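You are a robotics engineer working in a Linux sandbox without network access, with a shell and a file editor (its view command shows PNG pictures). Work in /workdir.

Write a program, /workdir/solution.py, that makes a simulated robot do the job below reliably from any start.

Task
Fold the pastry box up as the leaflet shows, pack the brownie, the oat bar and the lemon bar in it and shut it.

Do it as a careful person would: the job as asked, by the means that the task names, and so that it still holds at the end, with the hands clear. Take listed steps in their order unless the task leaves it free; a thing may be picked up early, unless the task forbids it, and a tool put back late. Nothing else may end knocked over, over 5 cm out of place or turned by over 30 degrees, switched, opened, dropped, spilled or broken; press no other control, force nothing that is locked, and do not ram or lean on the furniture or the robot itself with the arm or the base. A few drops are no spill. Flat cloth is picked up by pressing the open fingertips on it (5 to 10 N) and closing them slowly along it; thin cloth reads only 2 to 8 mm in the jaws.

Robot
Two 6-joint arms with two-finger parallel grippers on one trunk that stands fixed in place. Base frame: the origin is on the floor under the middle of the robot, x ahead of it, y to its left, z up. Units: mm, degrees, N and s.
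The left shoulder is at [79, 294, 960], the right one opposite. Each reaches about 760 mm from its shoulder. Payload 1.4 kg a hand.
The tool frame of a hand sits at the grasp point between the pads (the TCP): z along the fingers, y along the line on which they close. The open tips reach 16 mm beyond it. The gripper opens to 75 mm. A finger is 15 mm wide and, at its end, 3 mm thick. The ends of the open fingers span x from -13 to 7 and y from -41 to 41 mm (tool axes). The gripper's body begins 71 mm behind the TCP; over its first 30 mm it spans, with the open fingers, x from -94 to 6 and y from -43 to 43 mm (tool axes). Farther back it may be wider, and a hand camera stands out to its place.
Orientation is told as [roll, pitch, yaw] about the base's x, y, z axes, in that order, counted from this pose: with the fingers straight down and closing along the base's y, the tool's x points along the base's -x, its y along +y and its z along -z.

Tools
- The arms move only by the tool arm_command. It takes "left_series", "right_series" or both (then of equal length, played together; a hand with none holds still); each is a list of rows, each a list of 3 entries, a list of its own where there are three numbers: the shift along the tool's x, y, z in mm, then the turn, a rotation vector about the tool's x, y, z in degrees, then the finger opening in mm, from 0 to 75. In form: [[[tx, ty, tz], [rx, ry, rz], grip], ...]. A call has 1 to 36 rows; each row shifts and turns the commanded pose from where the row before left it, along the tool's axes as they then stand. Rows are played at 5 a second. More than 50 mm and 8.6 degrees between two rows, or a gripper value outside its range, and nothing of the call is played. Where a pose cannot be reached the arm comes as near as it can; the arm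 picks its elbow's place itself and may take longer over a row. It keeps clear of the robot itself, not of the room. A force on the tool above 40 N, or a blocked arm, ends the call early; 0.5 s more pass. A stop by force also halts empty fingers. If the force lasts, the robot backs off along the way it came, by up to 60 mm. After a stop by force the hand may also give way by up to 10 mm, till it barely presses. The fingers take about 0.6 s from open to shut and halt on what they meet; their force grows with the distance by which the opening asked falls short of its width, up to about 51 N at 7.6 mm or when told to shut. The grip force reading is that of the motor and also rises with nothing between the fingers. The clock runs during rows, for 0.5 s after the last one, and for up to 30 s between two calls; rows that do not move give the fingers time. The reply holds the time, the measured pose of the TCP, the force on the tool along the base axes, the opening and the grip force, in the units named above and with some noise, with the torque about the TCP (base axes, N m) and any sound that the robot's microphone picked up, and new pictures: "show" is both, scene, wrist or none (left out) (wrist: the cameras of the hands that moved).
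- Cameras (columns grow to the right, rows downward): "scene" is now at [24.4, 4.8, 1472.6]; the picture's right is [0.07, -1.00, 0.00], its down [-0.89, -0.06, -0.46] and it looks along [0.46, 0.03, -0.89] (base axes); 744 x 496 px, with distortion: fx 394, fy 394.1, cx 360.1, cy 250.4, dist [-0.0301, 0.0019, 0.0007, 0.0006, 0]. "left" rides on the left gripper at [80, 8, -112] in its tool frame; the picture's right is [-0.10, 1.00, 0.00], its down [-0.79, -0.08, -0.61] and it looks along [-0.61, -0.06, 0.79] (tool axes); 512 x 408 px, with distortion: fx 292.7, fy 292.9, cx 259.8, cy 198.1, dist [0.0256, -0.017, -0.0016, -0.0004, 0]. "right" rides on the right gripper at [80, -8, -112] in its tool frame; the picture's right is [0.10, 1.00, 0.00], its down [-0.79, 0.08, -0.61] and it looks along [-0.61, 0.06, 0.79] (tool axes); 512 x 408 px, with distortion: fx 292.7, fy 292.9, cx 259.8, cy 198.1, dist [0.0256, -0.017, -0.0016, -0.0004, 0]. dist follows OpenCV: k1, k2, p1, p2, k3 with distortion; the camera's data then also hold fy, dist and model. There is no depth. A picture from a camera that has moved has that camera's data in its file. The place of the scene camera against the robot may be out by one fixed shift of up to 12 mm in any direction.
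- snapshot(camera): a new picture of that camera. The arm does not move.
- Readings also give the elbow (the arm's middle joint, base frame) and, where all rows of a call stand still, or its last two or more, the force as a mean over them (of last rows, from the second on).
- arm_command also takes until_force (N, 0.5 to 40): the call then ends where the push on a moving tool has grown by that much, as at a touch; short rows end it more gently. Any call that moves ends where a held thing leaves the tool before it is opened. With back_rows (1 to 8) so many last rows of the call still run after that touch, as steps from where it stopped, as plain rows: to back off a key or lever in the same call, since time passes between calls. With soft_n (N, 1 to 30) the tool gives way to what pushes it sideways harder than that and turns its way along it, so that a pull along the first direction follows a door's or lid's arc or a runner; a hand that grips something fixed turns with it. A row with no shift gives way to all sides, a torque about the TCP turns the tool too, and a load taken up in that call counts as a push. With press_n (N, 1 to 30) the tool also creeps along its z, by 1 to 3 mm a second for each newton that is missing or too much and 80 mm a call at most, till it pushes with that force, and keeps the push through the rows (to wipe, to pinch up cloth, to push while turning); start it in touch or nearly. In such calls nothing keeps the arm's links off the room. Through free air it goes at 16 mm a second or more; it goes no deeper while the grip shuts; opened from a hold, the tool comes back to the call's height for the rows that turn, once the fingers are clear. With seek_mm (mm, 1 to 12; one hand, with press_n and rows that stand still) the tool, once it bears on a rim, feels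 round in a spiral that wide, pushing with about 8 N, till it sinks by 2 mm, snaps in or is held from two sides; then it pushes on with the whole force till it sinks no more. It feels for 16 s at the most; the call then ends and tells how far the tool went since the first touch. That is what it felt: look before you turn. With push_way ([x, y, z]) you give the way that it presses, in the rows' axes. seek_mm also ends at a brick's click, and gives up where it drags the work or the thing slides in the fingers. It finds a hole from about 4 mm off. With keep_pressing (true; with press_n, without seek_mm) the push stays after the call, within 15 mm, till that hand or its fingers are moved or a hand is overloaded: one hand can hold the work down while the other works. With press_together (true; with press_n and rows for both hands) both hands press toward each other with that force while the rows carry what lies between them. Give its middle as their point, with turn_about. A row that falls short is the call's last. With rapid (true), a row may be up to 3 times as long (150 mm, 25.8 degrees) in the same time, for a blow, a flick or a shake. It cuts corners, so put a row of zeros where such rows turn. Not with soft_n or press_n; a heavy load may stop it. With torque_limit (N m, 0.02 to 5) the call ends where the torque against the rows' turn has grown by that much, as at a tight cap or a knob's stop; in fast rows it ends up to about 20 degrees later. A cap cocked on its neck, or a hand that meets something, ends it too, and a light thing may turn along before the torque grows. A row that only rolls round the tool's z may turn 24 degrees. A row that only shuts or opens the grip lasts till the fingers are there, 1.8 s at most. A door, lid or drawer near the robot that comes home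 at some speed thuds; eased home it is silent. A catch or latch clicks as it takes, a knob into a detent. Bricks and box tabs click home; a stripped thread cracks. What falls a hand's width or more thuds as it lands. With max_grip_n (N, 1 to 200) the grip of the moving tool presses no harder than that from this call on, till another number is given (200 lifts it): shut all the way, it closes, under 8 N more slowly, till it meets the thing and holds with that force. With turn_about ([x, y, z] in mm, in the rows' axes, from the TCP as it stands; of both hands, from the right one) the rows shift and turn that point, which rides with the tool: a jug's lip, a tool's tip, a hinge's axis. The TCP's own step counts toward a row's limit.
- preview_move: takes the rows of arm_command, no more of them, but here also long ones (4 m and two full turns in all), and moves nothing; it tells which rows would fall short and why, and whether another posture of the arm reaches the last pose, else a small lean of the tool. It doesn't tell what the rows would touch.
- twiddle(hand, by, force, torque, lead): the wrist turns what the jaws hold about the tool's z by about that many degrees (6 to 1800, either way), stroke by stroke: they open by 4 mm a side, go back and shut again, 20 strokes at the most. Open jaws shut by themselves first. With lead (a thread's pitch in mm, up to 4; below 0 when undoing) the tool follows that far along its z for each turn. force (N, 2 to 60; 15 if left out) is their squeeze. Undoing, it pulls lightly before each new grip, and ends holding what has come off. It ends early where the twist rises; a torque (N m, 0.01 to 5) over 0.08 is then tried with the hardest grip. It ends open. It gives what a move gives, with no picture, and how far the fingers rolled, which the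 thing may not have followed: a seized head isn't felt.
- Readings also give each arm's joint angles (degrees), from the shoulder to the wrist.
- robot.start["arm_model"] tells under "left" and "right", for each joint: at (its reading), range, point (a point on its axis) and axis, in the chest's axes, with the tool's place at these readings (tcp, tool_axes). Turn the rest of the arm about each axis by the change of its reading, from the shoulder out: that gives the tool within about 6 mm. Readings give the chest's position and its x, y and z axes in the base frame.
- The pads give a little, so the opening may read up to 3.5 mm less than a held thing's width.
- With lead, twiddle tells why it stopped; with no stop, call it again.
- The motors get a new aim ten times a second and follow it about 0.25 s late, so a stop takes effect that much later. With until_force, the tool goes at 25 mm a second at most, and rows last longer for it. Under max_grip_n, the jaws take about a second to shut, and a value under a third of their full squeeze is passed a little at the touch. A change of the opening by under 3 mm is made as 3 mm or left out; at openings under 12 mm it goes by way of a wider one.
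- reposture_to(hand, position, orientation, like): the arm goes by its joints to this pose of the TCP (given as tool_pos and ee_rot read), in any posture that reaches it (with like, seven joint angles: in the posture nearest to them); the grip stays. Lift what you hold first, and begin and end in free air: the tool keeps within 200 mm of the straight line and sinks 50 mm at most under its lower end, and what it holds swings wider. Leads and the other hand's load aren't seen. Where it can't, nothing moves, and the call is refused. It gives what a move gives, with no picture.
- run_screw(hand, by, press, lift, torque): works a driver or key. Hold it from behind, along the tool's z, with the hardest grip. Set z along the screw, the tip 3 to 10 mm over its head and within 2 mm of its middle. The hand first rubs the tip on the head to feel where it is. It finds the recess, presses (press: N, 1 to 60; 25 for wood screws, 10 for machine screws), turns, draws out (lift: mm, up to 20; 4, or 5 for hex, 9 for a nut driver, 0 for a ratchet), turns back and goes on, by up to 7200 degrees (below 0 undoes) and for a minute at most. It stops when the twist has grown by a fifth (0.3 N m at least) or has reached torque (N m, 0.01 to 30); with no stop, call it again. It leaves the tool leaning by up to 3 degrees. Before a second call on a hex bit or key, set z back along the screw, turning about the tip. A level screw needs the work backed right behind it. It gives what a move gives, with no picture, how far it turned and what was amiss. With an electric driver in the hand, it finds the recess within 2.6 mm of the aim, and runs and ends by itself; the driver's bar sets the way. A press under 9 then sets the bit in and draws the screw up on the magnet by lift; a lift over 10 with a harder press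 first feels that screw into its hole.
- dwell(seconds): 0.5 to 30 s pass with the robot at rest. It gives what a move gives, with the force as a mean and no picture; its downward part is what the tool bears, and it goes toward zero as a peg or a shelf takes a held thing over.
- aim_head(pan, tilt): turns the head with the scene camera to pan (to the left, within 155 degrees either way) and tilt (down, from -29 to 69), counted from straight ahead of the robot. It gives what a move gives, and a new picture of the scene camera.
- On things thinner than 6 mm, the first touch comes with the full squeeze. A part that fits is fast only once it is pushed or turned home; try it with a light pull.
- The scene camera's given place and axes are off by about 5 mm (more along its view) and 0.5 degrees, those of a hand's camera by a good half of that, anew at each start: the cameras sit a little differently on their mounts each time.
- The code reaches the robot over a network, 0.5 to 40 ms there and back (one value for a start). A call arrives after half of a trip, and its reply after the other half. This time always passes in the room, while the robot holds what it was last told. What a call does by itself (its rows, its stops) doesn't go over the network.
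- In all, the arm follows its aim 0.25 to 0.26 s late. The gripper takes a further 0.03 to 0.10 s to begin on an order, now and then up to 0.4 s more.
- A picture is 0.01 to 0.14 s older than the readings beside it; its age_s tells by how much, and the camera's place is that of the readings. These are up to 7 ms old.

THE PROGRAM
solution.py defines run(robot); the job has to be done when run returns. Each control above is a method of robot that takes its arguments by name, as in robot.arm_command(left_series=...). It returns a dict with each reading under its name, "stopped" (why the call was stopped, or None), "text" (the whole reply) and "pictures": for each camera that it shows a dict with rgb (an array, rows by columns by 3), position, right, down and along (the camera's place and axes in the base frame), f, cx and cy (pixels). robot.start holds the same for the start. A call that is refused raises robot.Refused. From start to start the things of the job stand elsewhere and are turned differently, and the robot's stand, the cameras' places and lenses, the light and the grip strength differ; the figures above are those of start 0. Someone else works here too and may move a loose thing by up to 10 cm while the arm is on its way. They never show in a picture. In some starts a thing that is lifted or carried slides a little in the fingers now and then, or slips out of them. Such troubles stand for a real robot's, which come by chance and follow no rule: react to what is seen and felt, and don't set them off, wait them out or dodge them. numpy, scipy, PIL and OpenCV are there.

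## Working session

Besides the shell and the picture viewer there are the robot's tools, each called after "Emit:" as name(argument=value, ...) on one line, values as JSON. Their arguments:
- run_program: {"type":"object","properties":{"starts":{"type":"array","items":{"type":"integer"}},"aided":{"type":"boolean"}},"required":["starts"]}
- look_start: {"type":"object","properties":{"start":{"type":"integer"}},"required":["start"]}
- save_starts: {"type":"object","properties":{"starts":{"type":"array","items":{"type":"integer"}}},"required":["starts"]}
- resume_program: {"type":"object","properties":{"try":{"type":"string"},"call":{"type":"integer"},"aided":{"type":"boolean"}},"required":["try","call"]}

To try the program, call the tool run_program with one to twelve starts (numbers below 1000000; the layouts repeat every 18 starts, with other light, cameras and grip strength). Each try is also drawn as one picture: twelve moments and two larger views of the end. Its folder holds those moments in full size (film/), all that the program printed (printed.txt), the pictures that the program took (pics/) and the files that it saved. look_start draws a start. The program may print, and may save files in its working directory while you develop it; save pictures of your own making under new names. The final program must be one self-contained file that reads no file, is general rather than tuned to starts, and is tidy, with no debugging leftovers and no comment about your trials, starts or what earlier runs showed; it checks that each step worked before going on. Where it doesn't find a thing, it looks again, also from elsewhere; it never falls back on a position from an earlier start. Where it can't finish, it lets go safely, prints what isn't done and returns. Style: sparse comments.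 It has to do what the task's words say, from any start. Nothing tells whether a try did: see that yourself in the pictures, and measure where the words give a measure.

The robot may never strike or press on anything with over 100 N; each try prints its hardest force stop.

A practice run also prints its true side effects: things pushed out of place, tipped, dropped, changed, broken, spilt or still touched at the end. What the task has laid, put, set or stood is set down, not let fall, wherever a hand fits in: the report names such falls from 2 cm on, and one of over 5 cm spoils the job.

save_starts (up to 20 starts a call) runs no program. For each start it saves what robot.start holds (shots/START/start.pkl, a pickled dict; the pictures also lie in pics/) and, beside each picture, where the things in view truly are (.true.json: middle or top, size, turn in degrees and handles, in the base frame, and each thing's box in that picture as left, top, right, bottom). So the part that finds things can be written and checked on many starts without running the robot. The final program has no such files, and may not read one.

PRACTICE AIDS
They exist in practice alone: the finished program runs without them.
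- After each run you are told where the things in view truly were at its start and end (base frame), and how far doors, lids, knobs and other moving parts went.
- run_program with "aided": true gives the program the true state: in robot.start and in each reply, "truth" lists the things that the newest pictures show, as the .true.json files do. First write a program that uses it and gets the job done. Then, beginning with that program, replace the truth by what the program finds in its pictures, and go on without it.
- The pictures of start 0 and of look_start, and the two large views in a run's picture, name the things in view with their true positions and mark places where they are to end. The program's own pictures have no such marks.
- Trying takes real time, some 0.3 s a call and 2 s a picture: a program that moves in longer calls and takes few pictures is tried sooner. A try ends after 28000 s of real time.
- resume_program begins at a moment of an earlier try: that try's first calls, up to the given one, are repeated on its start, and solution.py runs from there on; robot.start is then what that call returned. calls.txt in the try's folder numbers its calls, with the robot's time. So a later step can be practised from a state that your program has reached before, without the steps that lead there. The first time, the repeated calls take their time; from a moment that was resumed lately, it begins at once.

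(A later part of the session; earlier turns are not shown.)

```bash
cd /workdir && cat src/f_rig.py
```

```text
# ---------------------------------------------------------------- moving the robot

class Stopped(Failed):
    pass


class Slipped(Failed):
    pass


def read_pose(reading, side):
    R = Rotation.from_euler('xyz', reading[side + '_ee_rot'], degrees=True).as_matrix()
    return frame(reading[side + '_tool_pos'], R) @ DOWN


class Hand:
    """Keeps an arm's aim and translates between true and read poses."""
    # Unknowns: joint offsets, joint give under weight, the arm's base, the camera's mount.
    USUAL = np.array([0] * 6 + [0.03, 0.12, 0.32, 0.05] + [0, 0, 0, 0.15, -0.5] + [0] * 6, float)
    SPREAD = np.array([1, 1, 1, 2.5, 2.5, 2.5] + [0.05, 0.12, 0.12, 0.15] + [14, 12, 5, 0.4, 0.5] + [3, 3, 5, 0.3, 0.3, 0.3])

    def __init__(self, side, reading):
        self.side = side
        self.command = read_pose(reading, side)
        self.lens = inv(self.command) @ View(reading['pictures'][side]).told
        self.grip = float(np.clip(reading[side + '_opening'], 0, 75))
        self.shots, self.tips = [], []
        self.adopt(np.zeros(len(self.SPREAD)))

    def adopt(self, errors):
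        self.errors = errors
        x = errors + self.USUAL
        root = frame(shoulder_of(self.side))
        self.offset, self.flex = x[:6], np.r_[0, x[6:10], 0]
        self.base = root @ nudge(np.r_[x[10:15], 0]) @ inv(root)
        self.mount = self.lens @ nudge(x[15:])

    def bend(self, q):
        return self.offset + self.flex * gravity_levers(self.side, q)

    def joints(self, T):
        return joints_for(self.side, inv(self.base) @ T)

    def pose(self, q):
        return self.base @ skeleton(self.side, q)[0]

    def true(self, read):
        q = joints_for(self.side, read)
        return self.pose(q + self.bend(q))

    def as_read(self, T):
        q = self.joints(T)
        if (q[..., 2] < FORE_BEND + 3).any():
            raise Failed(f'the {self.side} hand cannot reach that far')
        return skeleton(self.side, q - self.bend(q - self.bend(q)))[0]

    def leaning(self, T, force, point):
        """The aim at which the soft joints hold the tool at T while its point presses with that force."""
        def place(q):
            return origin(self.pose(q) @ frame(point))

        q = self.joints(T)
        torque = vec(*(((place(q + d) - place(q)) * force).sum(-1) for d in np.eye(6) * 0.01)) / math.radians(10)
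        self.as_read(T)
        return self.pose(q + JOINT_GIVE * torque)

    def spheres(self, T, opening):
        return apply(self.base, arm_spheres(self.side, self.joints(T), opening))

    @property
    def aim(self):
        return self.true(self.command)


class Rig:
    def __init__(self, robot):
        self.robot, self.reading = robot, robot.start
        self.hands = {side: Hand(side, robot.start) for side in SIDE}
        self.head_shift, self.head_error = np.eye(4), np.eye(4)
        self.heard = ''

    def pose(self, side):
        return self.hands[side].true(read_pose(self.reading, side))

    def opening(self, side):
        return self.reading[side + '_opening']

    def squeeze(self, side):
        return self.reading[side + '_gripper_force']

    def spheres(self, side):
        return self.hands[side].spheres(self.pose(side), self.opening(side))

    def play(self, paths, grips=None, carrying=False, **options):
        """Plays true poses, one a row; a grip is one number or one a row. Short lists stay at their last entry."""
        paths = {side: join(path) for side, path in paths.items()}
        grips = {side: np.atleast_1d((grips or {}).get(side, hand.grip)).clip(0, 75) for side, hand in self.hands.items()}
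        count = max(len(a) for a in (*paths.values(), *grips.values()))

        def filled(a):
            return a[np.arange(count).clip(0, len(a) - 1)]

        aims = {side: filled(paths.get(side, join(hand.aim))) for side, hand in self.hands.items()}
        grips = {side: filled(grips[side]) for side in SIDE}
        if arm_gap(*(self.hands[side].spheres(aims[side], grips[side]) for side in SIDE)).min() < -3:
            raise Failed('the arms would meet')
        commands = {side: self.hands[side].as_read(aims[side]) for side in SIDE}
        sides, done = list(paths), 0
        for _ in range(count + 3):
            done = self.play_some(sides, commands, grips, done, options)
            why = self.reading['stopped']
            if why:
                self.forget_aims(paths)
                if 'left the tool' not in why:
                    raise Stopped(why)
                if carrying:
                    raise Slipped(why)
                sides, done = list(SIDE), min(done, count - 1)
            if done >= count:
                return

    def play_some(self, sides, commands, grips, first, options):
        """Sends one call's worth of rows from first on, and tells with which row to go on."""
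        series, source = {side: [] for side in sides}, []
        last = {side: self.hands[side].command for side in sides}
        for i in range(first, len(commands[sides[0]])):
            parts = max(steps_between(last[side], commands[side][i], 49, 8.5) for side in sides)
            if source and len(source) + parts > 36:
                break
            for side in sides:
                way = blend(last[side], commands[side][i], np.arange(parts + 1) / parts)
                series[side] += [[list(d[:3]), list(d[3:]), float(grips[side][i])] for d in twist(inv(way[:-1]) @ way[1:])]
                last[side] = commands[side][i]
            source += [i] * parts
        self.reading = self.robot.arm_command(**{side + '_series': series[side] for side in sides}, **options)
        self.heard += self.reading.get('heard') or ''
        row = re.search(r'row (\d+)', self.reading['stopped'] or '')
        i = source[min(int(row[1]), len(source)) - 1] if row else source[-1]
        for side in sides:
            self.hands[side].command, self.hands[side].grip = commands[side][i], float(grips[side][i])
        return i + 1

    def forget_aims(self, moved):
        """A stop sets both aims to where the hands are; those that were moving get theirs anew."""
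        for side, hand in self.hands.items():
            hand.command = read_pose(self.reading, side)
        for side in moved:
            with contextlib.suppress(Failed):
                self.reposture(side)

    def reposture(self, side):
        command = self.hands[side].command
        orientation = Rotation.from_matrix((command @ DOWN)[:3, :3]).as_euler('xyz', degrees=True)
        try:
            self.reading = self.robot.reposture_to(hand=side, position=list(origin(command)), orientation=list(orientation),
                                                   like=self.reading[side + '_joint angles'])
            why = self.reading['stopped']
        except self.robot.Refused as refusal:
            why = refusal
        if why:
            self.forget_aims(())
            raise Failed(f'the {side} hand is held back: {why}')

    def go(self, side, path, grip=None, force=None, point=TIP, **options):
        """Moves one hand; force is what its point is to press with."""
        path = path if force is None else self.hands[side].leaning(path, force, point)
        self.play({side: path}, None if grip is None else {side: grip}, **options)

    def set_grip(self, side, opening, rows=3, **options):
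        self.go(side, self.hands[side].aim, [opening] * rows, **options)

    def wait(self, seconds):
        self.reading = self.robot.dwell(seconds=seconds)
        self.heard += self.reading.get('heard') or ''

    def settle(self, side):
        """In free air: brings a hand that was held back onto its aim."""
        distance, angle = apart(self.hands[side].command, read_pose(self.reading, side))
        if distance > 6 or angle > 2:
            self.reposture(side)

    def view(self, camera):
        view = View(self.reading['pictures'][camera])
        view.arms = [self.spheres(side) for side in SIDE]
        if camera == 'scene':
            view.T = self.head_shift @ view.told @ self.head_error
        else:
            view.read, view.slop = read_pose(self.reading, camera), 2.5
            view.T = self.pose(camera) @ self.hands[camera].mount
        return view

    def look(self, camera):
        self.reading = {**self.reading, 'pictures': self.robot.snapshot(camera=camera)['pictures']}
        return self.view(camera)

    def turn_head(self, pan, tilt):
        self.reading = self.robot.aim_head(pan=pan, tilt=tilt)
        return self.view('scene')


# ---------------------------------------------------------------- keeping clear
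# A margin is zero where something gets too tight; it counts about one for each millimetre to spare.

ROOMY = 25
ARMS_APART = 35


class Mover(Rig):
    """Knows where things stand and moves the hands round them."""
    setbacks = 0

    def __init__(self, robot):
        super().__init__(robot)
        self.table, self.blocks, self.cakes, self.box, self.angles = np.eye(4), [], {}, None, {}
        self.packed, self.load = {}, None
        self.busy = {}  # hands at work, each with the way that it has to go back along before it lets go, if any

    def whim(self, shape):
        """Random costs, so that what has just failed is tried another way."""
        return np.random.default_rng(self.setbacks).uniform(0, 4 * min(self.setbacks, 3), shape)

    def all_cakes(self):
        return {**self.cakes, **{name: self.box @ T for name, T in self.packed.items()}}

    def room_gap(self, P, radii):
        return np.min([(block.distance(P) - radii).min(-1) for block in self.blocks] + [np.full(P.shape[:-2], 999)], 0)

    def inland(self, P):
        return apply(inv(self.table), P)[..., 1]

    def cake_gap(self, P, radii, but=None):
        cakes = self.all_cakes() if but else self.cakes
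        gaps = [(cake_block(name, T).distance(P) - radii).min(-1) for name, T in cakes.items() if name != but]
        return np.min(gaps + [np.full(P.shape[:-2], 999)], 0)

    def margin(self, side, T, opening=0, box=None, angles=None, touch=(), other=None, tips=False):
        """How much room an arm has. Its fingers may meet the panels or the cake in touch, its very tips all panels."""
        hand = self.hands[side]
        q = hand.joints(T)
        read = q - hand.bend(q)
        panels = {} if box is None else {name: box @ pose for name, pose in unfold(angles).items()
                                         if (apply(pose, PANELS[name].outline)[..., 2] > 8).any() or (origin(box)[..., 2] > TABLE + 5).any()}
        shape = np.broadcast_shapes(q.shape[:-1], np.shape(opening), *(p.shape[:-2] for p in panels.values()),
                                    () if other is None else other.shape[:-2])
        margin = np.broadcast_to(3 * (slack(read) - 2), shape).copy()
        ok = margin > -20
        margin[~ok] -= 60

        def each(a, axes):
            return np.broadcast_to(a, shape + np.shape(a)[np.ndim(a) - axes:])[ok]

        if not ok.any():
            return margin
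        S = apply(hand.base, arm_spheres(side, each(q, 1), each(opening, 0)))
        believed = arm_spheres(side, each(read, 1), each(opening, 0))
        cake = next((name for name in touch if name in CAKES), None)
        first = 0 if tips else TIPS
        gaps = [margin[ok], self.room_gap(S, RADII) - 8, 2 * self.cake_gap(S, RADII, cake) - 4,
                3 * (S[:, FINGERS:, 2] - RADII[FINGERS:] - TABLE - CARD).min(1)]
        if tips:
            gaps.append(1.5 * (S[:, :FINGERS, 2] - RADII[:FINGERS] - TABLE - CARD).min(1))
        elif not cake:
            gaps.append(np.where(S[:, :2, 2] < TABLE + 9, self.inland(S[:, :2]) - 6, 999).min(1))
        for block, P, spare in ((CHEST, S, 3), (CHEST, believed, 11), (NECK, believed, 15), (SHOULDERS[side], believed, 15)):
            gaps.append(2 * ((block.distance(P[:, :-3]) - RADII[:-3]).min(1) - spare))
        for name, pose in panels.items():
            start = FINGERS if name in touch else first
            block = Block(each(pose, 2), PANELS[name].low, PANELS[name].high)
            gaps.append(3 * (block.distance(S[:, start:-4]) - RADII[start:-4]).min(1))
        if other is not None:
            gaps.append(arm_gap(S, each(other, 2)) - ARMS_APART)
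        margin[ok] = np.min(gaps, 0)
        return margin

    def free_margin(self, side, T, opening):
        margin = self.margin(side, T, opening, self.box, self.angles, self.load[1:2] if self.load else (), self.spheres(OTHER[side]), True)
        return np.minimum(margin, self.load_margin(T)) if self.load else margin

    def find_way(self, start, goal, margin, travel, spread, bias=0):
        """A path of numbers from start to goal that keeps its margin, with the margin at each point.

        travel tells how many millimetres a step in the numbers comes to.
        """
        ends = margin(np.array([start, goal]))
        length = travel(goal - start)

        def ways(x, count):
            t = np.linspace(0, 1, count)[:, None]
            bumps = np.stack([np.interp(t, (0, 0.25, 0.75, 1), k) for k in ((0, 1, 0, 0), (0, 0, 1, 0))])
            return start + t * (goal - start) + (x.reshape(len(x), 2, 1, -1) * bumps).sum(1)

        def lack(way):
            gone = np.cumsum(travel(np.diff(way, axis=1, prepend=way[:, :1])), 1)
            left = gone[:, -1:] - gone
            wanted = np.minimum(ROOMY, np.minimum(ends[0] - 2 + 0.3 * gone, ends[1] - 2 + 0.3 * left))
            return np.maximum(wanted - margin(way), 0), gone[:, -1]

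        def score(x):
            short, gone = lack(ways(x, count))
            return -short.max(1) - short.mean(1) - (gone - length) / 100

        best, dense = np.zeros(2 * len(start)), int(length / 8) + 30
        for count, wide in ((int(length / 30) + 12, 0.6), (int(length / 15) + 20, 1.5), (dense, 1)):
            if lack(ways(best[None], dense))[0].max() < (3 if wide < 1 else 12):
                break
            centre = np.tile(bias * np.ones(len(start)), 2) if wide != 1 else best
            best, _ = search(score, centre, np.tile(spread, 2) * wide, 100, 14, enough=-3)
        way = ways(best[None], dense)[0]
        margins = margin(way)
        if margins.min() < min(0, ends.min() - 6):
            raise Failed('found no free way')
        return way, margins

    def paced(self, way, margins, travel, fastest=45):
        """Picks rows from a dense path: short ones where it is tight."""
        tight = np.min([np.pad(margins, 3, 'edge')[i:i + len(margins)] for i in range(7)], 0)
        clock = np.cumsum(travel(np.diff(way, axis=0, prepend=way[:1])) / np.clip(1.4 * tight, 10, fastest) + 1e-6)
        ticks = np.linspace(0, clock[-1], math.ceil(clock[-1]) + 1)[1:]
        return np.array([np.interp(ticks, clock, column) for column in way.T]).T

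    def fly(self, side, T, opening=None):
        """Takes a free hand to T."""
        hand = self.hands[side]
        opening = hand.grip if opening is None else opening
        if opening < hand.grip - 3.5:
            self.narrow(side, opening)

        def travel(dq):
            return norm(dq * (8, 6, 7, 5, 4.5, 5))

        way, margins = self.find_way(hand.joints(hand.aim), hand.joints(T), lambda q: self.free_margin(side, hand.pose(q), hand.grip),
                                     travel, vec(14, 14, 16, 22, 14, 20), vec(0, -4, -5, 9, 0, 0))
        path = join(hand.pose(self.paced(way, margins, travel)), T, T)
        self.go(side, path, [hand.grip] * (len(path) - 2) + [opening], carrying=bool(self.load))
        self.settle(side)

    def narrow(self, side, opening):
        """Closes empty jaws, once they are clear of what they held."""
        hand, wide = self.hands[side], self.hands[side].grip
        for attempt in range(3):
            margins = self.free_margin(side, hand.aim, np.linspace(wide, opening, 12))
            if attempt or margins.min() < min(20, margins[0] - 3):
                self.withdraw(side, 25)
            self.set_grip(side, opening, max_grip_n=200)
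            if self.opening(side) < opening + (3 if opening else 1.2):
                return
            self.set_grip(side, wide)
        raise Failed(f'something is caught in the {side} hand')

    def withdraw(self, side, distance, opening=None):
        """Draws a hand back along its fingers, as far as it reaches."""
        hand = self.hands[side]
        way = back_off(hand.aim, np.linspace(0, distance, int(distance / 12) + 2))
        q = hand.joints(way)
        reached = np.cumprod(slack(q - hand.bend(q)) > 0.5).sum()
        self.go(side, way[:max(reached, 1)], opening)
        self.busy.pop(side, None)

    def stand_aside(self, side, points=None, avoid=None, card=None):
        """Parks a free hand where it hides none of the points, away from the arm's spheres in avoid and the points in card."""
        hand = self.hands[side]
        bearing, radius, height, pitch = combinations(np.arange(-80, 71, 10), (150, 210, 280), (190, 250, 330), (0, 25)).T
        tips = shoulder_of(side) * (1, 1, 0) + vec(radius * cosd(bearing), radius * sind(bearing), TABLE + height)
        T = join(hand.aim, tip_at(tips, bearing, pitch))
        S = hand.spheres(T, 30)
        cost = 3 * np.maximum(ROOMY + 5 - self.free_margin(side, T, 30), 0) + norm(S - S[0]).mean(1) / 40
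        cost[0] -= 8
        if avoid is not None:
            cost += 2 * np.maximum(ARMS_APART + 45 - arm_gap(S[:, None], avoid.reshape(-1, len(RADII), 3)).min(1), 0)
        if card is not None:
            cost += 2 * np.maximum(40 - (norm(S[:, :, None] - card[::3]).min(-1) - RADII).min(-1), 0)
        if points is not None:
            cost += [100 * hidden_by(centres, origin(self.eye), points).mean() for centres in S]
        if cost.argmin():
            self.fly(side, T[cost.argmin()], 0)
```

```bash
cd /workdir && cat src/h_cakes.py src/b_arm.py
```

```text
# ---------------------------------------------------------------- moving the cakes

def grasps(name, rough):
    """Poses of a hand that holds a cake, in the cake's frame, and their costs.

    Pitch adds to the reach; rough grasps add more by taking the cake at its near end or askew.
    """
    length, width, _ = CAKES[name]
    yaws = range(0, 360, 90 if length == width else 180)
    yaw, pitch = combinations(yaws, (0, 12, 24, 33, 41)).T
    poses, cost = turn(Z, yaw) @ tip_at(vec(0.35 * pitch - 11, 0, 4.5), 0, pitch, point=TOE), pitch / 8
    if not rough:
        return poses, cost
    yaw, pitch, skew = combinations(yaws, (33, 44, 50, 55), np.linspace(-1, 1, 5) * (18 if length == width else 28)).T
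    s, c = sind(abs(skew)), cosd(skew)
    x = np.interp(pitch, (44, 55), (18, 10)) + (width * s - length * c) / 2
    y = np.sign(skew) * (width / c + 2 * x * s / c - length * s - width * c) / 4
    more = turn(Z, yaw - skew) @ tip_at(vec(x, y, np.interp(pitch, (50, 55), (5, 9))), 0, pitch, point=TOE)
    return join(poses, more), np.r_[cost, 12 + pitch / 8 + abs(skew) / 3]


def cake_points(name, T):
    return apply(T, combinations((-0.5, -0.17, 0.17, 0.5), (-0.5, 0, 0.5), (0.3, 1)) * CAKES[name])


def slots(name):
    """Places for a cake in the tray, clear of the lid's wings and flap, and their costs: corners are best."""
    x, y, yaw = combinations(np.linspace(-1, 1, 13), np.linspace(-1, 1, 13), (0, 90, 180, 270)).T
    play = (76, 74) - np.where(yaw[:, None] % 180 == 0, CAKES[name][:2], CAKES[name][1::-1]) / 2
    return move(x * play[:, 0], 6 + y * play[:, 1], CARD) @ turn(Z, yaw), ((1 - abs(vec(x, y))) * play).sum(1) / 3


class Carrier(Surveyor):
    """Moves cakes out of the way and into the box."""

    def cake_room(self, name, T):
        """How far a cake at T keeps from the standing card and the other cakes."""
        card = surface(self.angles, 16)
        points = [apply(self.box, card[card[:, 2] > 8]), [(0, 0, 0)]]
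        points += [cake_points(other, pose) for other, pose in self.all_cakes().items() if other != name]
        return cake_block(name, T).distance(np.vstack(points)).min(-1)

    def grasp_margins(self, side, name, T, grips, opening):
        poses = up(vec(0, 25, 65 if T[0, 2, 3] > TABLE + 1 else 35)) @ (T[:, None] @ grips)[:, :, None]
        return np.minimum(self.margin(side, poses, opening, self.box, self.angles, [name]).min(-1), 15)

    def best_move(self, name, targets, cost):
        """The hand and the grasp for taking a cake to one of the targets, and that target."""
        parking = len(targets) and targets[0, 2, 3] < TABLE + 1
        grips, effort = grasps(name, rough=parking)
        effort = effort + self.whim(len(effort))
        room = np.minimum(1.5 * self.cake_room(name, targets) - 6, 15)
        best = np.argsort(cost - 1.5 * room + 1000 * (room <= 0))[:min(1200, (room > 0).sum())]
        targets, cost, room = targets[best], cost[best], room[best]
        moves = []
        for side in SIDE:
            pick = self.grasp_margins(side, name, self.cakes[name][None], grips, 75)[0]
            for i in np.argsort(effort - pick + 1000 * (pick <= 0))[:min(8, (pick > 0).sum(), len(targets))]:
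                margin = np.minimum(self.grasp_margins(side, name, targets, grips[i:i + 1], CAKES[name][1] + 12)[:, 0], room)
                score = np.where(margin > 5 * parking, 1.5 * margin + pick[i] - cost - effort[i], -np.inf)
                moves.append((score.max(), side, grips[i], targets[score.argmax()]))
        best = max(moves, key=lambda found: found[0], default=[-np.inf])
        return best[1:] if np.isfinite(best[0]) else None

    def free_places(self, name, card):
        """Places on the table for a cake, and their distances from the blank and from the card's points."""
        u, v, yaw = combinations(range(-480, 500, 24), range(55, 420, 24), range(0, 180, 30)).T
        T = self.table @ move(u, v, 0) @ turn(Z, yaw)
        T = T[(norm(origin(T) - (150, 0, TABLE)) < 620) & (self.room_gap(origin(T)[:, None] + 20 * Z, 0) > 50)]
        gap = cake_block(name, T).distance(np.vstack([card, apply(self.box, surface(self.angles))]) * (1, 1, 0) + TABLE * Z).min(-1)
        T, gap = T[gap > 22], gap[gap > 22]
        return join(T, T @ turn(Z, 180)), np.tile(gap, 2)

    def park(self, name, card=np.zeros((0, 3))):
        """Sets a cake down where it is easy to take, clear of the card's points; one out of reach is turned instead."""
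        T, gap = self.free_places(name, card)
        grips, effort = (a[1::2] for a in grasps(name, False))
        handy = np.max([(self.grasp_margins(side, name, T[:len(T) // 2], grips, 75) - effort).max(1) for side in SIDE], 0)
        cost = norm(origin(T) - origin(self.cakes[name])) / 25 - np.minimum(gap, 110 if len(card) else 50) / 4
        cost -= np.tile(handy.clip(-60), 2) * (0.5 if len(card) else 1)
        if self.carry(name, T, cost):
            return
        centre = origin(self.cakes[name])
        lanes = np.vstack([centre + np.arange(60, 230, 20)[:, None] * unit((shoulder_of(side) - centre) * (1, 1, 0)) for side in SIDE])
        for other, pose in self.cakes.items():
            if other != name and cake_block(other, pose).distance(lanes).min() < 18:
                return self.park(other, np.vstack([card, lanes]))
        self.turn_cake(name)

    def nearest_first(self):
        return sorted(self.cakes, key=lambda name: norm(origin(self.cakes[name])[:2]))

    def pack(self, name):
        places, cost = slots(name)
        if self.carry(name, self.box @ places, cost):
            self.packed[name] = inv(self.box) @ self.cakes.pop(name)
            self.observe()
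        else:
            self.park(name)

    def table_shade(self, view, centre):
        ring = centre + lattice(range(-120, 121, 8), range(-120, 121, 8))
        shades = shade_at(view, ring[view.sees(ring)])
        shades = shades[shades[:, 0] > np.median(shades[:, 0]) - 0.7]
        return np.median(shades[shades[:, 1] <= np.percentile(shades[:, 1], 35)], 0)

    def come_to(self, side, name, T, opening):
        """Takes a hand to T and finds the cake anew with its camera; gives the change of the cake's pose."""
        self.stand_aside(OTHER[side], avoid=self.hands[side].spheres(T, opening))
        self.fly(side, T, opening)
        view, before = self.look(side), self.cakes[name]
        cake, shown, seen = self.trace(view, name, self.table_shade(view, origin(before)), before, (8, 8, 30))
        self.note('close', name, cake, origin(cake) - origin(before), shown, seen, view)
        if seen < 0.25:
            return np.eye(4)
        if shown < 0.4 * seen:
            self.lose(name)
            raise Moved(f'the {name} has been moved')
        self.cakes[name] = cake
        return cake @ inv(before)

    def turn_cake(self, name):
        """Pushes a far cake at one end so that it turns toward the hand."""
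        length, width, _ = CAKES[name]
        yaw, end, most = combinations(range(0, 360, 90 if length == width else 180), (1, -1), (30, 45, 60, 80)).T[..., None]
        along = end * (length / 2 - 9)
        pivot = move(-(length ** 2 + width ** 2) / 13 / along, 0, 0)
        cakes = self.cakes[name] @ turn(Z, yaw) @ pivot @ turn(Z, end * (np.linspace(0, 1, 16) * (most + 18) - 18)) @ inv(pivot)
        tips = origin(cakes @ move(along, -width / 2 - 2, 0))
        room = np.minimum(self.cake_room(name, cakes[:, -1]), self.room_gap(cake_points(name, cakes[:, -1]), 0))
        grips, effort = grasps(name, True)
        then = np.max([(self.grasp_margins(side, name, cakes[:, -1], grips, 75) - effort / 2).max(1) for side in SIDE], 0)
        choices = []
        for side, swivel, pitch in itertools.product(SIDE, (0, 20, -20), (48, 55)):
            way = heading(side, tips[:, :1]) + swivel
            paths = tip_at(tips + 13 * Z, way, pitch)
            margin = self.margin(side, join(up(30) @ paths[:, :1], paths), 0, self.box, self.angles, [name]).min(1)
            facing = cosd(yaw_of(cakes) + 90 - way)[:, 3:].min(1)
            score = np.min([margin, 2 * room, 12 * (facing + 0.6)], 0).clip(None, 10)
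            score = np.where(score > 0, score + then - most[:, 0] / 10, -np.inf)
            choices.append((score.max(), side, paths[score.argmax()], cakes[score.argmax(), -1]))
        score, side, path, cake = max(choices, key=lambda choice: choice[0])
        if not np.isfinite(score):
            raise Failed(f'cannot reach the {name}')
        self.note('turn', name, side, self.cakes[name], cake, score)
        change = self.come_to(side, name, up(30) @ path[0], 0)
        if max(apart(change @ cake, cake)) > 14:
            return
        path, cake, self.busy[side] = change @ path, change @ cake, None
        self.go(side, join(up(vec(20, 12, 6, 2)) @ path[0], path, path[-1]))
        self.cakes[name] = cake
        self.go(side, up(vec(0, 2, 10, 20, 35)) @ back_off(path[-1], vec(4, 10, 14, 16, 16)))
        del self.busy[side]

    def carry(self, name, targets, cost):
        """Takes a cake to the best of the targets; tells whether it could reach one."""
        for _ in range(4):
            found = self.best_move(name, targets, cost)
            if found is None:
                return False
            side, grip, target = found
            planned = self.cakes[name] @ grip
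            self.note('carry', name, side, self.cakes[name], target, apply(grip, TOE), np.degrees(np.arccos(-grip[2, 2])))
            self.stand_aside(OTHER[side], avoid=self.hands[side].spheres(line(planned, up(60) @ target @ grip, 60, 30), 75))
            T = self.come_to(side, name, up(35) @ planned, 75) @ planned
            if max(apart(T, planned)) < 12 and self.grasp_margins(side, name, self.cakes[name][None], grip[None], 75).min() > -3:
                break
        else:
            raise Failed(f'cannot get hold of the {name}')
        self.busy[side] = None
        self.go(side, up(vec(30, 24, 18, 13, 8, 4, 1, 0)) @ T)
        tightest = 0.86 * CAKES[name][1]  # a soft cake would be dented beyond this
        for force in (3, 4, 5):
            self.go(side, T, [tightest] * (12 if force == 3 else 6), max_grip_n=force)
            self.note('gripped', self.opening(side), self.squeeze(side))
            if self.squeeze(side) > 3 or self.opening(side) < tightest + 2.5:
                break
        self.load = side, name, grip
        if not self.holds_cake():
            raise Failed(f'missed the {name}')
        self.go(side, up(vec(3, 8, 14, 18)) @ T, carrying=True)
        self.set_down(target)
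        return True

    def set_down(self, target):
        side, name, grip = self.load
        lift = 70 if target[2, 3] > TABLE + 1 else 18
        self.fly(side, up(lift) @ target @ grip)
        self.go(side, up(np.r_[np.arange(lift, 8, -8), 5, 2, 0, -1, -1]) @ target @ grip, carrying=True)
        self.note('lowered', self.opening(side))
        if not self.holds_cake():
            raise Slipped(f'lost the {name}')
        self.set_grip(side, self.opening(side) + 14, 4)
        self.cakes[name], self.load = target, None
        self.go(side, up(np.linspace(4, max(lift, 35), 6)) @ target @ grip)
        del self.busy[side]

    def holds_cake(self):
        return self.squeeze(self.load[0]) > 1.1

    def load_margin(self, T):
        """How much room the carried cake has with the hand at T."""
        _, name, grip = self.load
        cake = T @ inv(grip)
        P = cake_points(name, cake)
        return 2 * np.min([self.cake_room(name, cake), self.room_gap(P, 0), CHEST.distance(P).min(-1), P[..., 2].min(-1) - TABLE - 11], 0)
# ---------------------------------------------------------------- the arms

DOWN = np.diag([-1.0, 1, -1, 1])
JOINT_LO = vec(-148, -88, 30, -88, 2, -118)
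JOINT_HI = vec(173, 118, 175, 88, 178, 118)
JOINT_GIVE = vec(0.3, 0.19, 0.24, 3.0, 3.3, 4.0)  # degrees for each N m
UPPER, FORE, FORE_BEND = 264.0, math.hypot(245, 60), atand(60, 245)
TIP = vec(1.5, 0, 16)
TOE = vec(7, 0, 16)


def attitude(yaw, pitch=0, roll=0):
    """Fingers down and the camera behind, heading yaw; pitch swings the tips ahead, roll to the left."""
    return turn(Z, yaw) @ turn(Y, -pitch) @ turn(X, roll) @ DOWN


def tip_at(p, yaw, pitch=0, roll=0, point=TIP):
    return frame(p) @ attitude(yaw, pitch, roll) @ frame(-point)


def back_off(T, distance):
    return T @ move(0, 0, -np.asarray(distance, float))


def shoulder_of(side):
    return vec(60, 300 * SIDE[side], 960)


def heading(side, p):
    d = p - shoulder_of(side)
    return atand(d[..., 1], d[..., 0])


def skeleton(side, q):
    """The tool's pose and the places of shoulder, elbow and both wrist joints."""
    s = SIDE[side]
    q0, q1, q2, q3, q4, q5 = np.moveaxis(q, -1, 0)[..., None]
    out = X * cosd(q0) - Y * s * sind(q0)
    across = Y * cosd(q0) + X * s * sind(q0)
    shoulder = shoulder_of(side) + 20 * out
    elbow = shoulder + UPPER * (out * sind(q1) + Z * cosd(q1))
    a = q1 + q2 - FORE_BEND
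    wrist = elbow + FORE * (out * sind(a) + Z * cosd(a))
    a = q1 + q2 + q3
    link, x0 = out * sind(a) + Z * cosd(a), out * cosd(a) - Z * sind(a)
    z = link * sind(q4) - s * across * cosd(q4)
    y0 = link * s * cosd(q4) + across * sind(q4)
    x, y = x0 * cosd(q5) - s * y0 * sind(q5), s * x0 * sind(q5) + y0 * cosd(q5)
    knuckle = wrist + 74 * link
    return frame(knuckle + 44 * x + 166.3 * z, np.stack([x, y, z], -1)), (shoulder, elbow, wrist, knuckle, x0, across)


def joints_for(side, T):
    """Joint angles for a tool pose; out of reach, the elbow's angle lies below its range."""
    s = SIDE[side]
    x, z = T[..., :3, 0], T[..., :3, 2]
    w = origin(T) - 44 * x - 166.3 * z - shoulder_of(side)
    az = atand(w[..., 1], w[..., 0])
    c, n = cosd(az), sind(az)
    x_out, x_across = x[..., 0] * c + x[..., 1] * n, x[..., 1] * c - x[..., 0] * n
    z_out, z_across = z[..., 0] * c + z[..., 1] * n, z[..., 1] * c - z[..., 0] * n
    pitch = wrap(atand(-z[..., 2], z_out) - 90) + 90
    swing = np.degrees(np.arcsin(np.clip(z_across, -1, 1)))
    r, h = np.hypot(w[..., 0], w[..., 1]) - 20 - 74 * cosd(pitch), w[..., 2] + 74 * sind(pitch)
    stretch = (r * r + h * h - UPPER ** 2 - FORE ** 2) / (2 * UPPER * FORE)
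    bend = np.degrees(np.arccos(np.clip(stretch, -1, 1)))
    q1 = atand(r, h) - atand(FORE * sind(bend), UPPER + FORE * cosd(bend))
    q2 = bend + FORE_BEND
    roll = atand(x_across * cosd(swing) - (x_out * cosd(pitch) - x[..., 2] * sind(pitch)) * sind(swing),
                 -x_out * sind(pitch) - x[..., 2] * cosd(pitch))
    return vec(-s * az, q1, q2 - 80 * np.maximum(stretch - 1, 0), pitch + 90 - q1 - q2, 90 + s * swing, -s * roll)


def slack(q):
    """Degrees that the tightest joint has left."""
    return np.minimum(q - JOINT_LO, JOINT_HI - q).min(-1)


def gravity_levers(side, q):
    """The weight's torque on each joint, in N m."""
    T, (shoulder, elbow, wrist, knuckle, x0, across) = skeleton(side, q)
    masses = [(12, (shoulder + elbow) / 2), (10, (elbow + wrist) / 2), (5, knuckle), (9, apply(T, (-40, 0, -105)))]
    pivots = [(shoulder, across), (elbow, across), (wrist, across), (knuckle, -SIDE[side] * x0)]
    torque = np.zeros(q.shape)
    for i, (p, axis) in enumerate(pivots):
        moment = sum(m * (c - p) for m, c in masses[i:])
        torque[..., i + 1] = (moment[..., 0] * axis[..., 1] - moment[..., 1] * axis[..., 0]) / 1000
    return torque


# Spheres (x, y, z, radius) that cover the hand, in the tool frame; a finger's y counts from its pad.
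FINGER = np.array([(1.5, 1, 12, 4), (-4, 2, 2, 7), (-1, 3, -12, 8), (-20, 3, -10, 8), (-3, 7, -30, 10), (-22, 7, -27, 10),
                   (-42, 7, -24, 10), (-7, 11, -54, 14), (-40, 11, -52, 14), (-62, 10, -42, 12), (-80, 11, -60, 14)], float)
PALM = np.array([(x, y, -86, 22) for x in (-13, -43, -73) for y in (-23, 23)]
                + [(-43, 0, z, 31) for z in (-110, -140, -170)] + [(-80, 0, -108, 18)]
                + [(10, 0, -125, 9), (35, 0, -125, 9), (60, 0, -125, 9), (87, 8, -121, 15), (87, -8, -121, 15)], float)
HAND = np.vstack([np.repeat(FINGER, 2, 0) * np.tile([(1, 1, 1, 1), (1, -1, 1, 1)], (len(FINGER), 1)), PALM])
JAW = np.r_[np.tile([0.5, -0.5], len(FINGER)), np.zeros(len(PALM))]
TIPS, FINGERS = 4, 2 * len(FINGER)
RADII = np.r_[HAND[:, 3], 42, 36, 44, 38, 38, 40, 52, 56, 56, 42, 42]


def arm_spheres(side, q, opening):
    """Centres of the spheres that cover a hand and its arm, fingertips first."""
    T, (shoulder, elbow, wrist, knuckle, x0, across) = skeleton(side, q)
    bulge = elbow + 60 * (sind(FORE_BEND) * (wrist - elbow) + cosd(FORE_BEND) * np.cross(wrist - elbow, across)) / FORE
    links = [knuckle - 60 * x0, knuckle] + [wrist + t * (bulge - wrist) for t in (0, 0.18, 0.36, 0.54, 0.74, 0.95)]
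    links += [shoulder + t * (elbow - shoulder) for t in (1, 0.72, 0.48)]
    hand = apply(T, HAND[:, :3] + (np.asarray(opening, float)[..., None] * JAW)[..., None] * Y)
    return np.concatenate([hand, np.stack(links, -2)], -2)


def arm_gap(a, b):
    """How far two arms keep from each other."""
    squares = (a * a).sum(-1)[..., None] + (b * b).sum(-1)[..., None, :] - 2 * a @ np.swapaxes(b, -1, -2)
    return (np.sqrt(np.maximum(squares, 0)) - RADII[:, None] - RADII).min((-1, -2))
```

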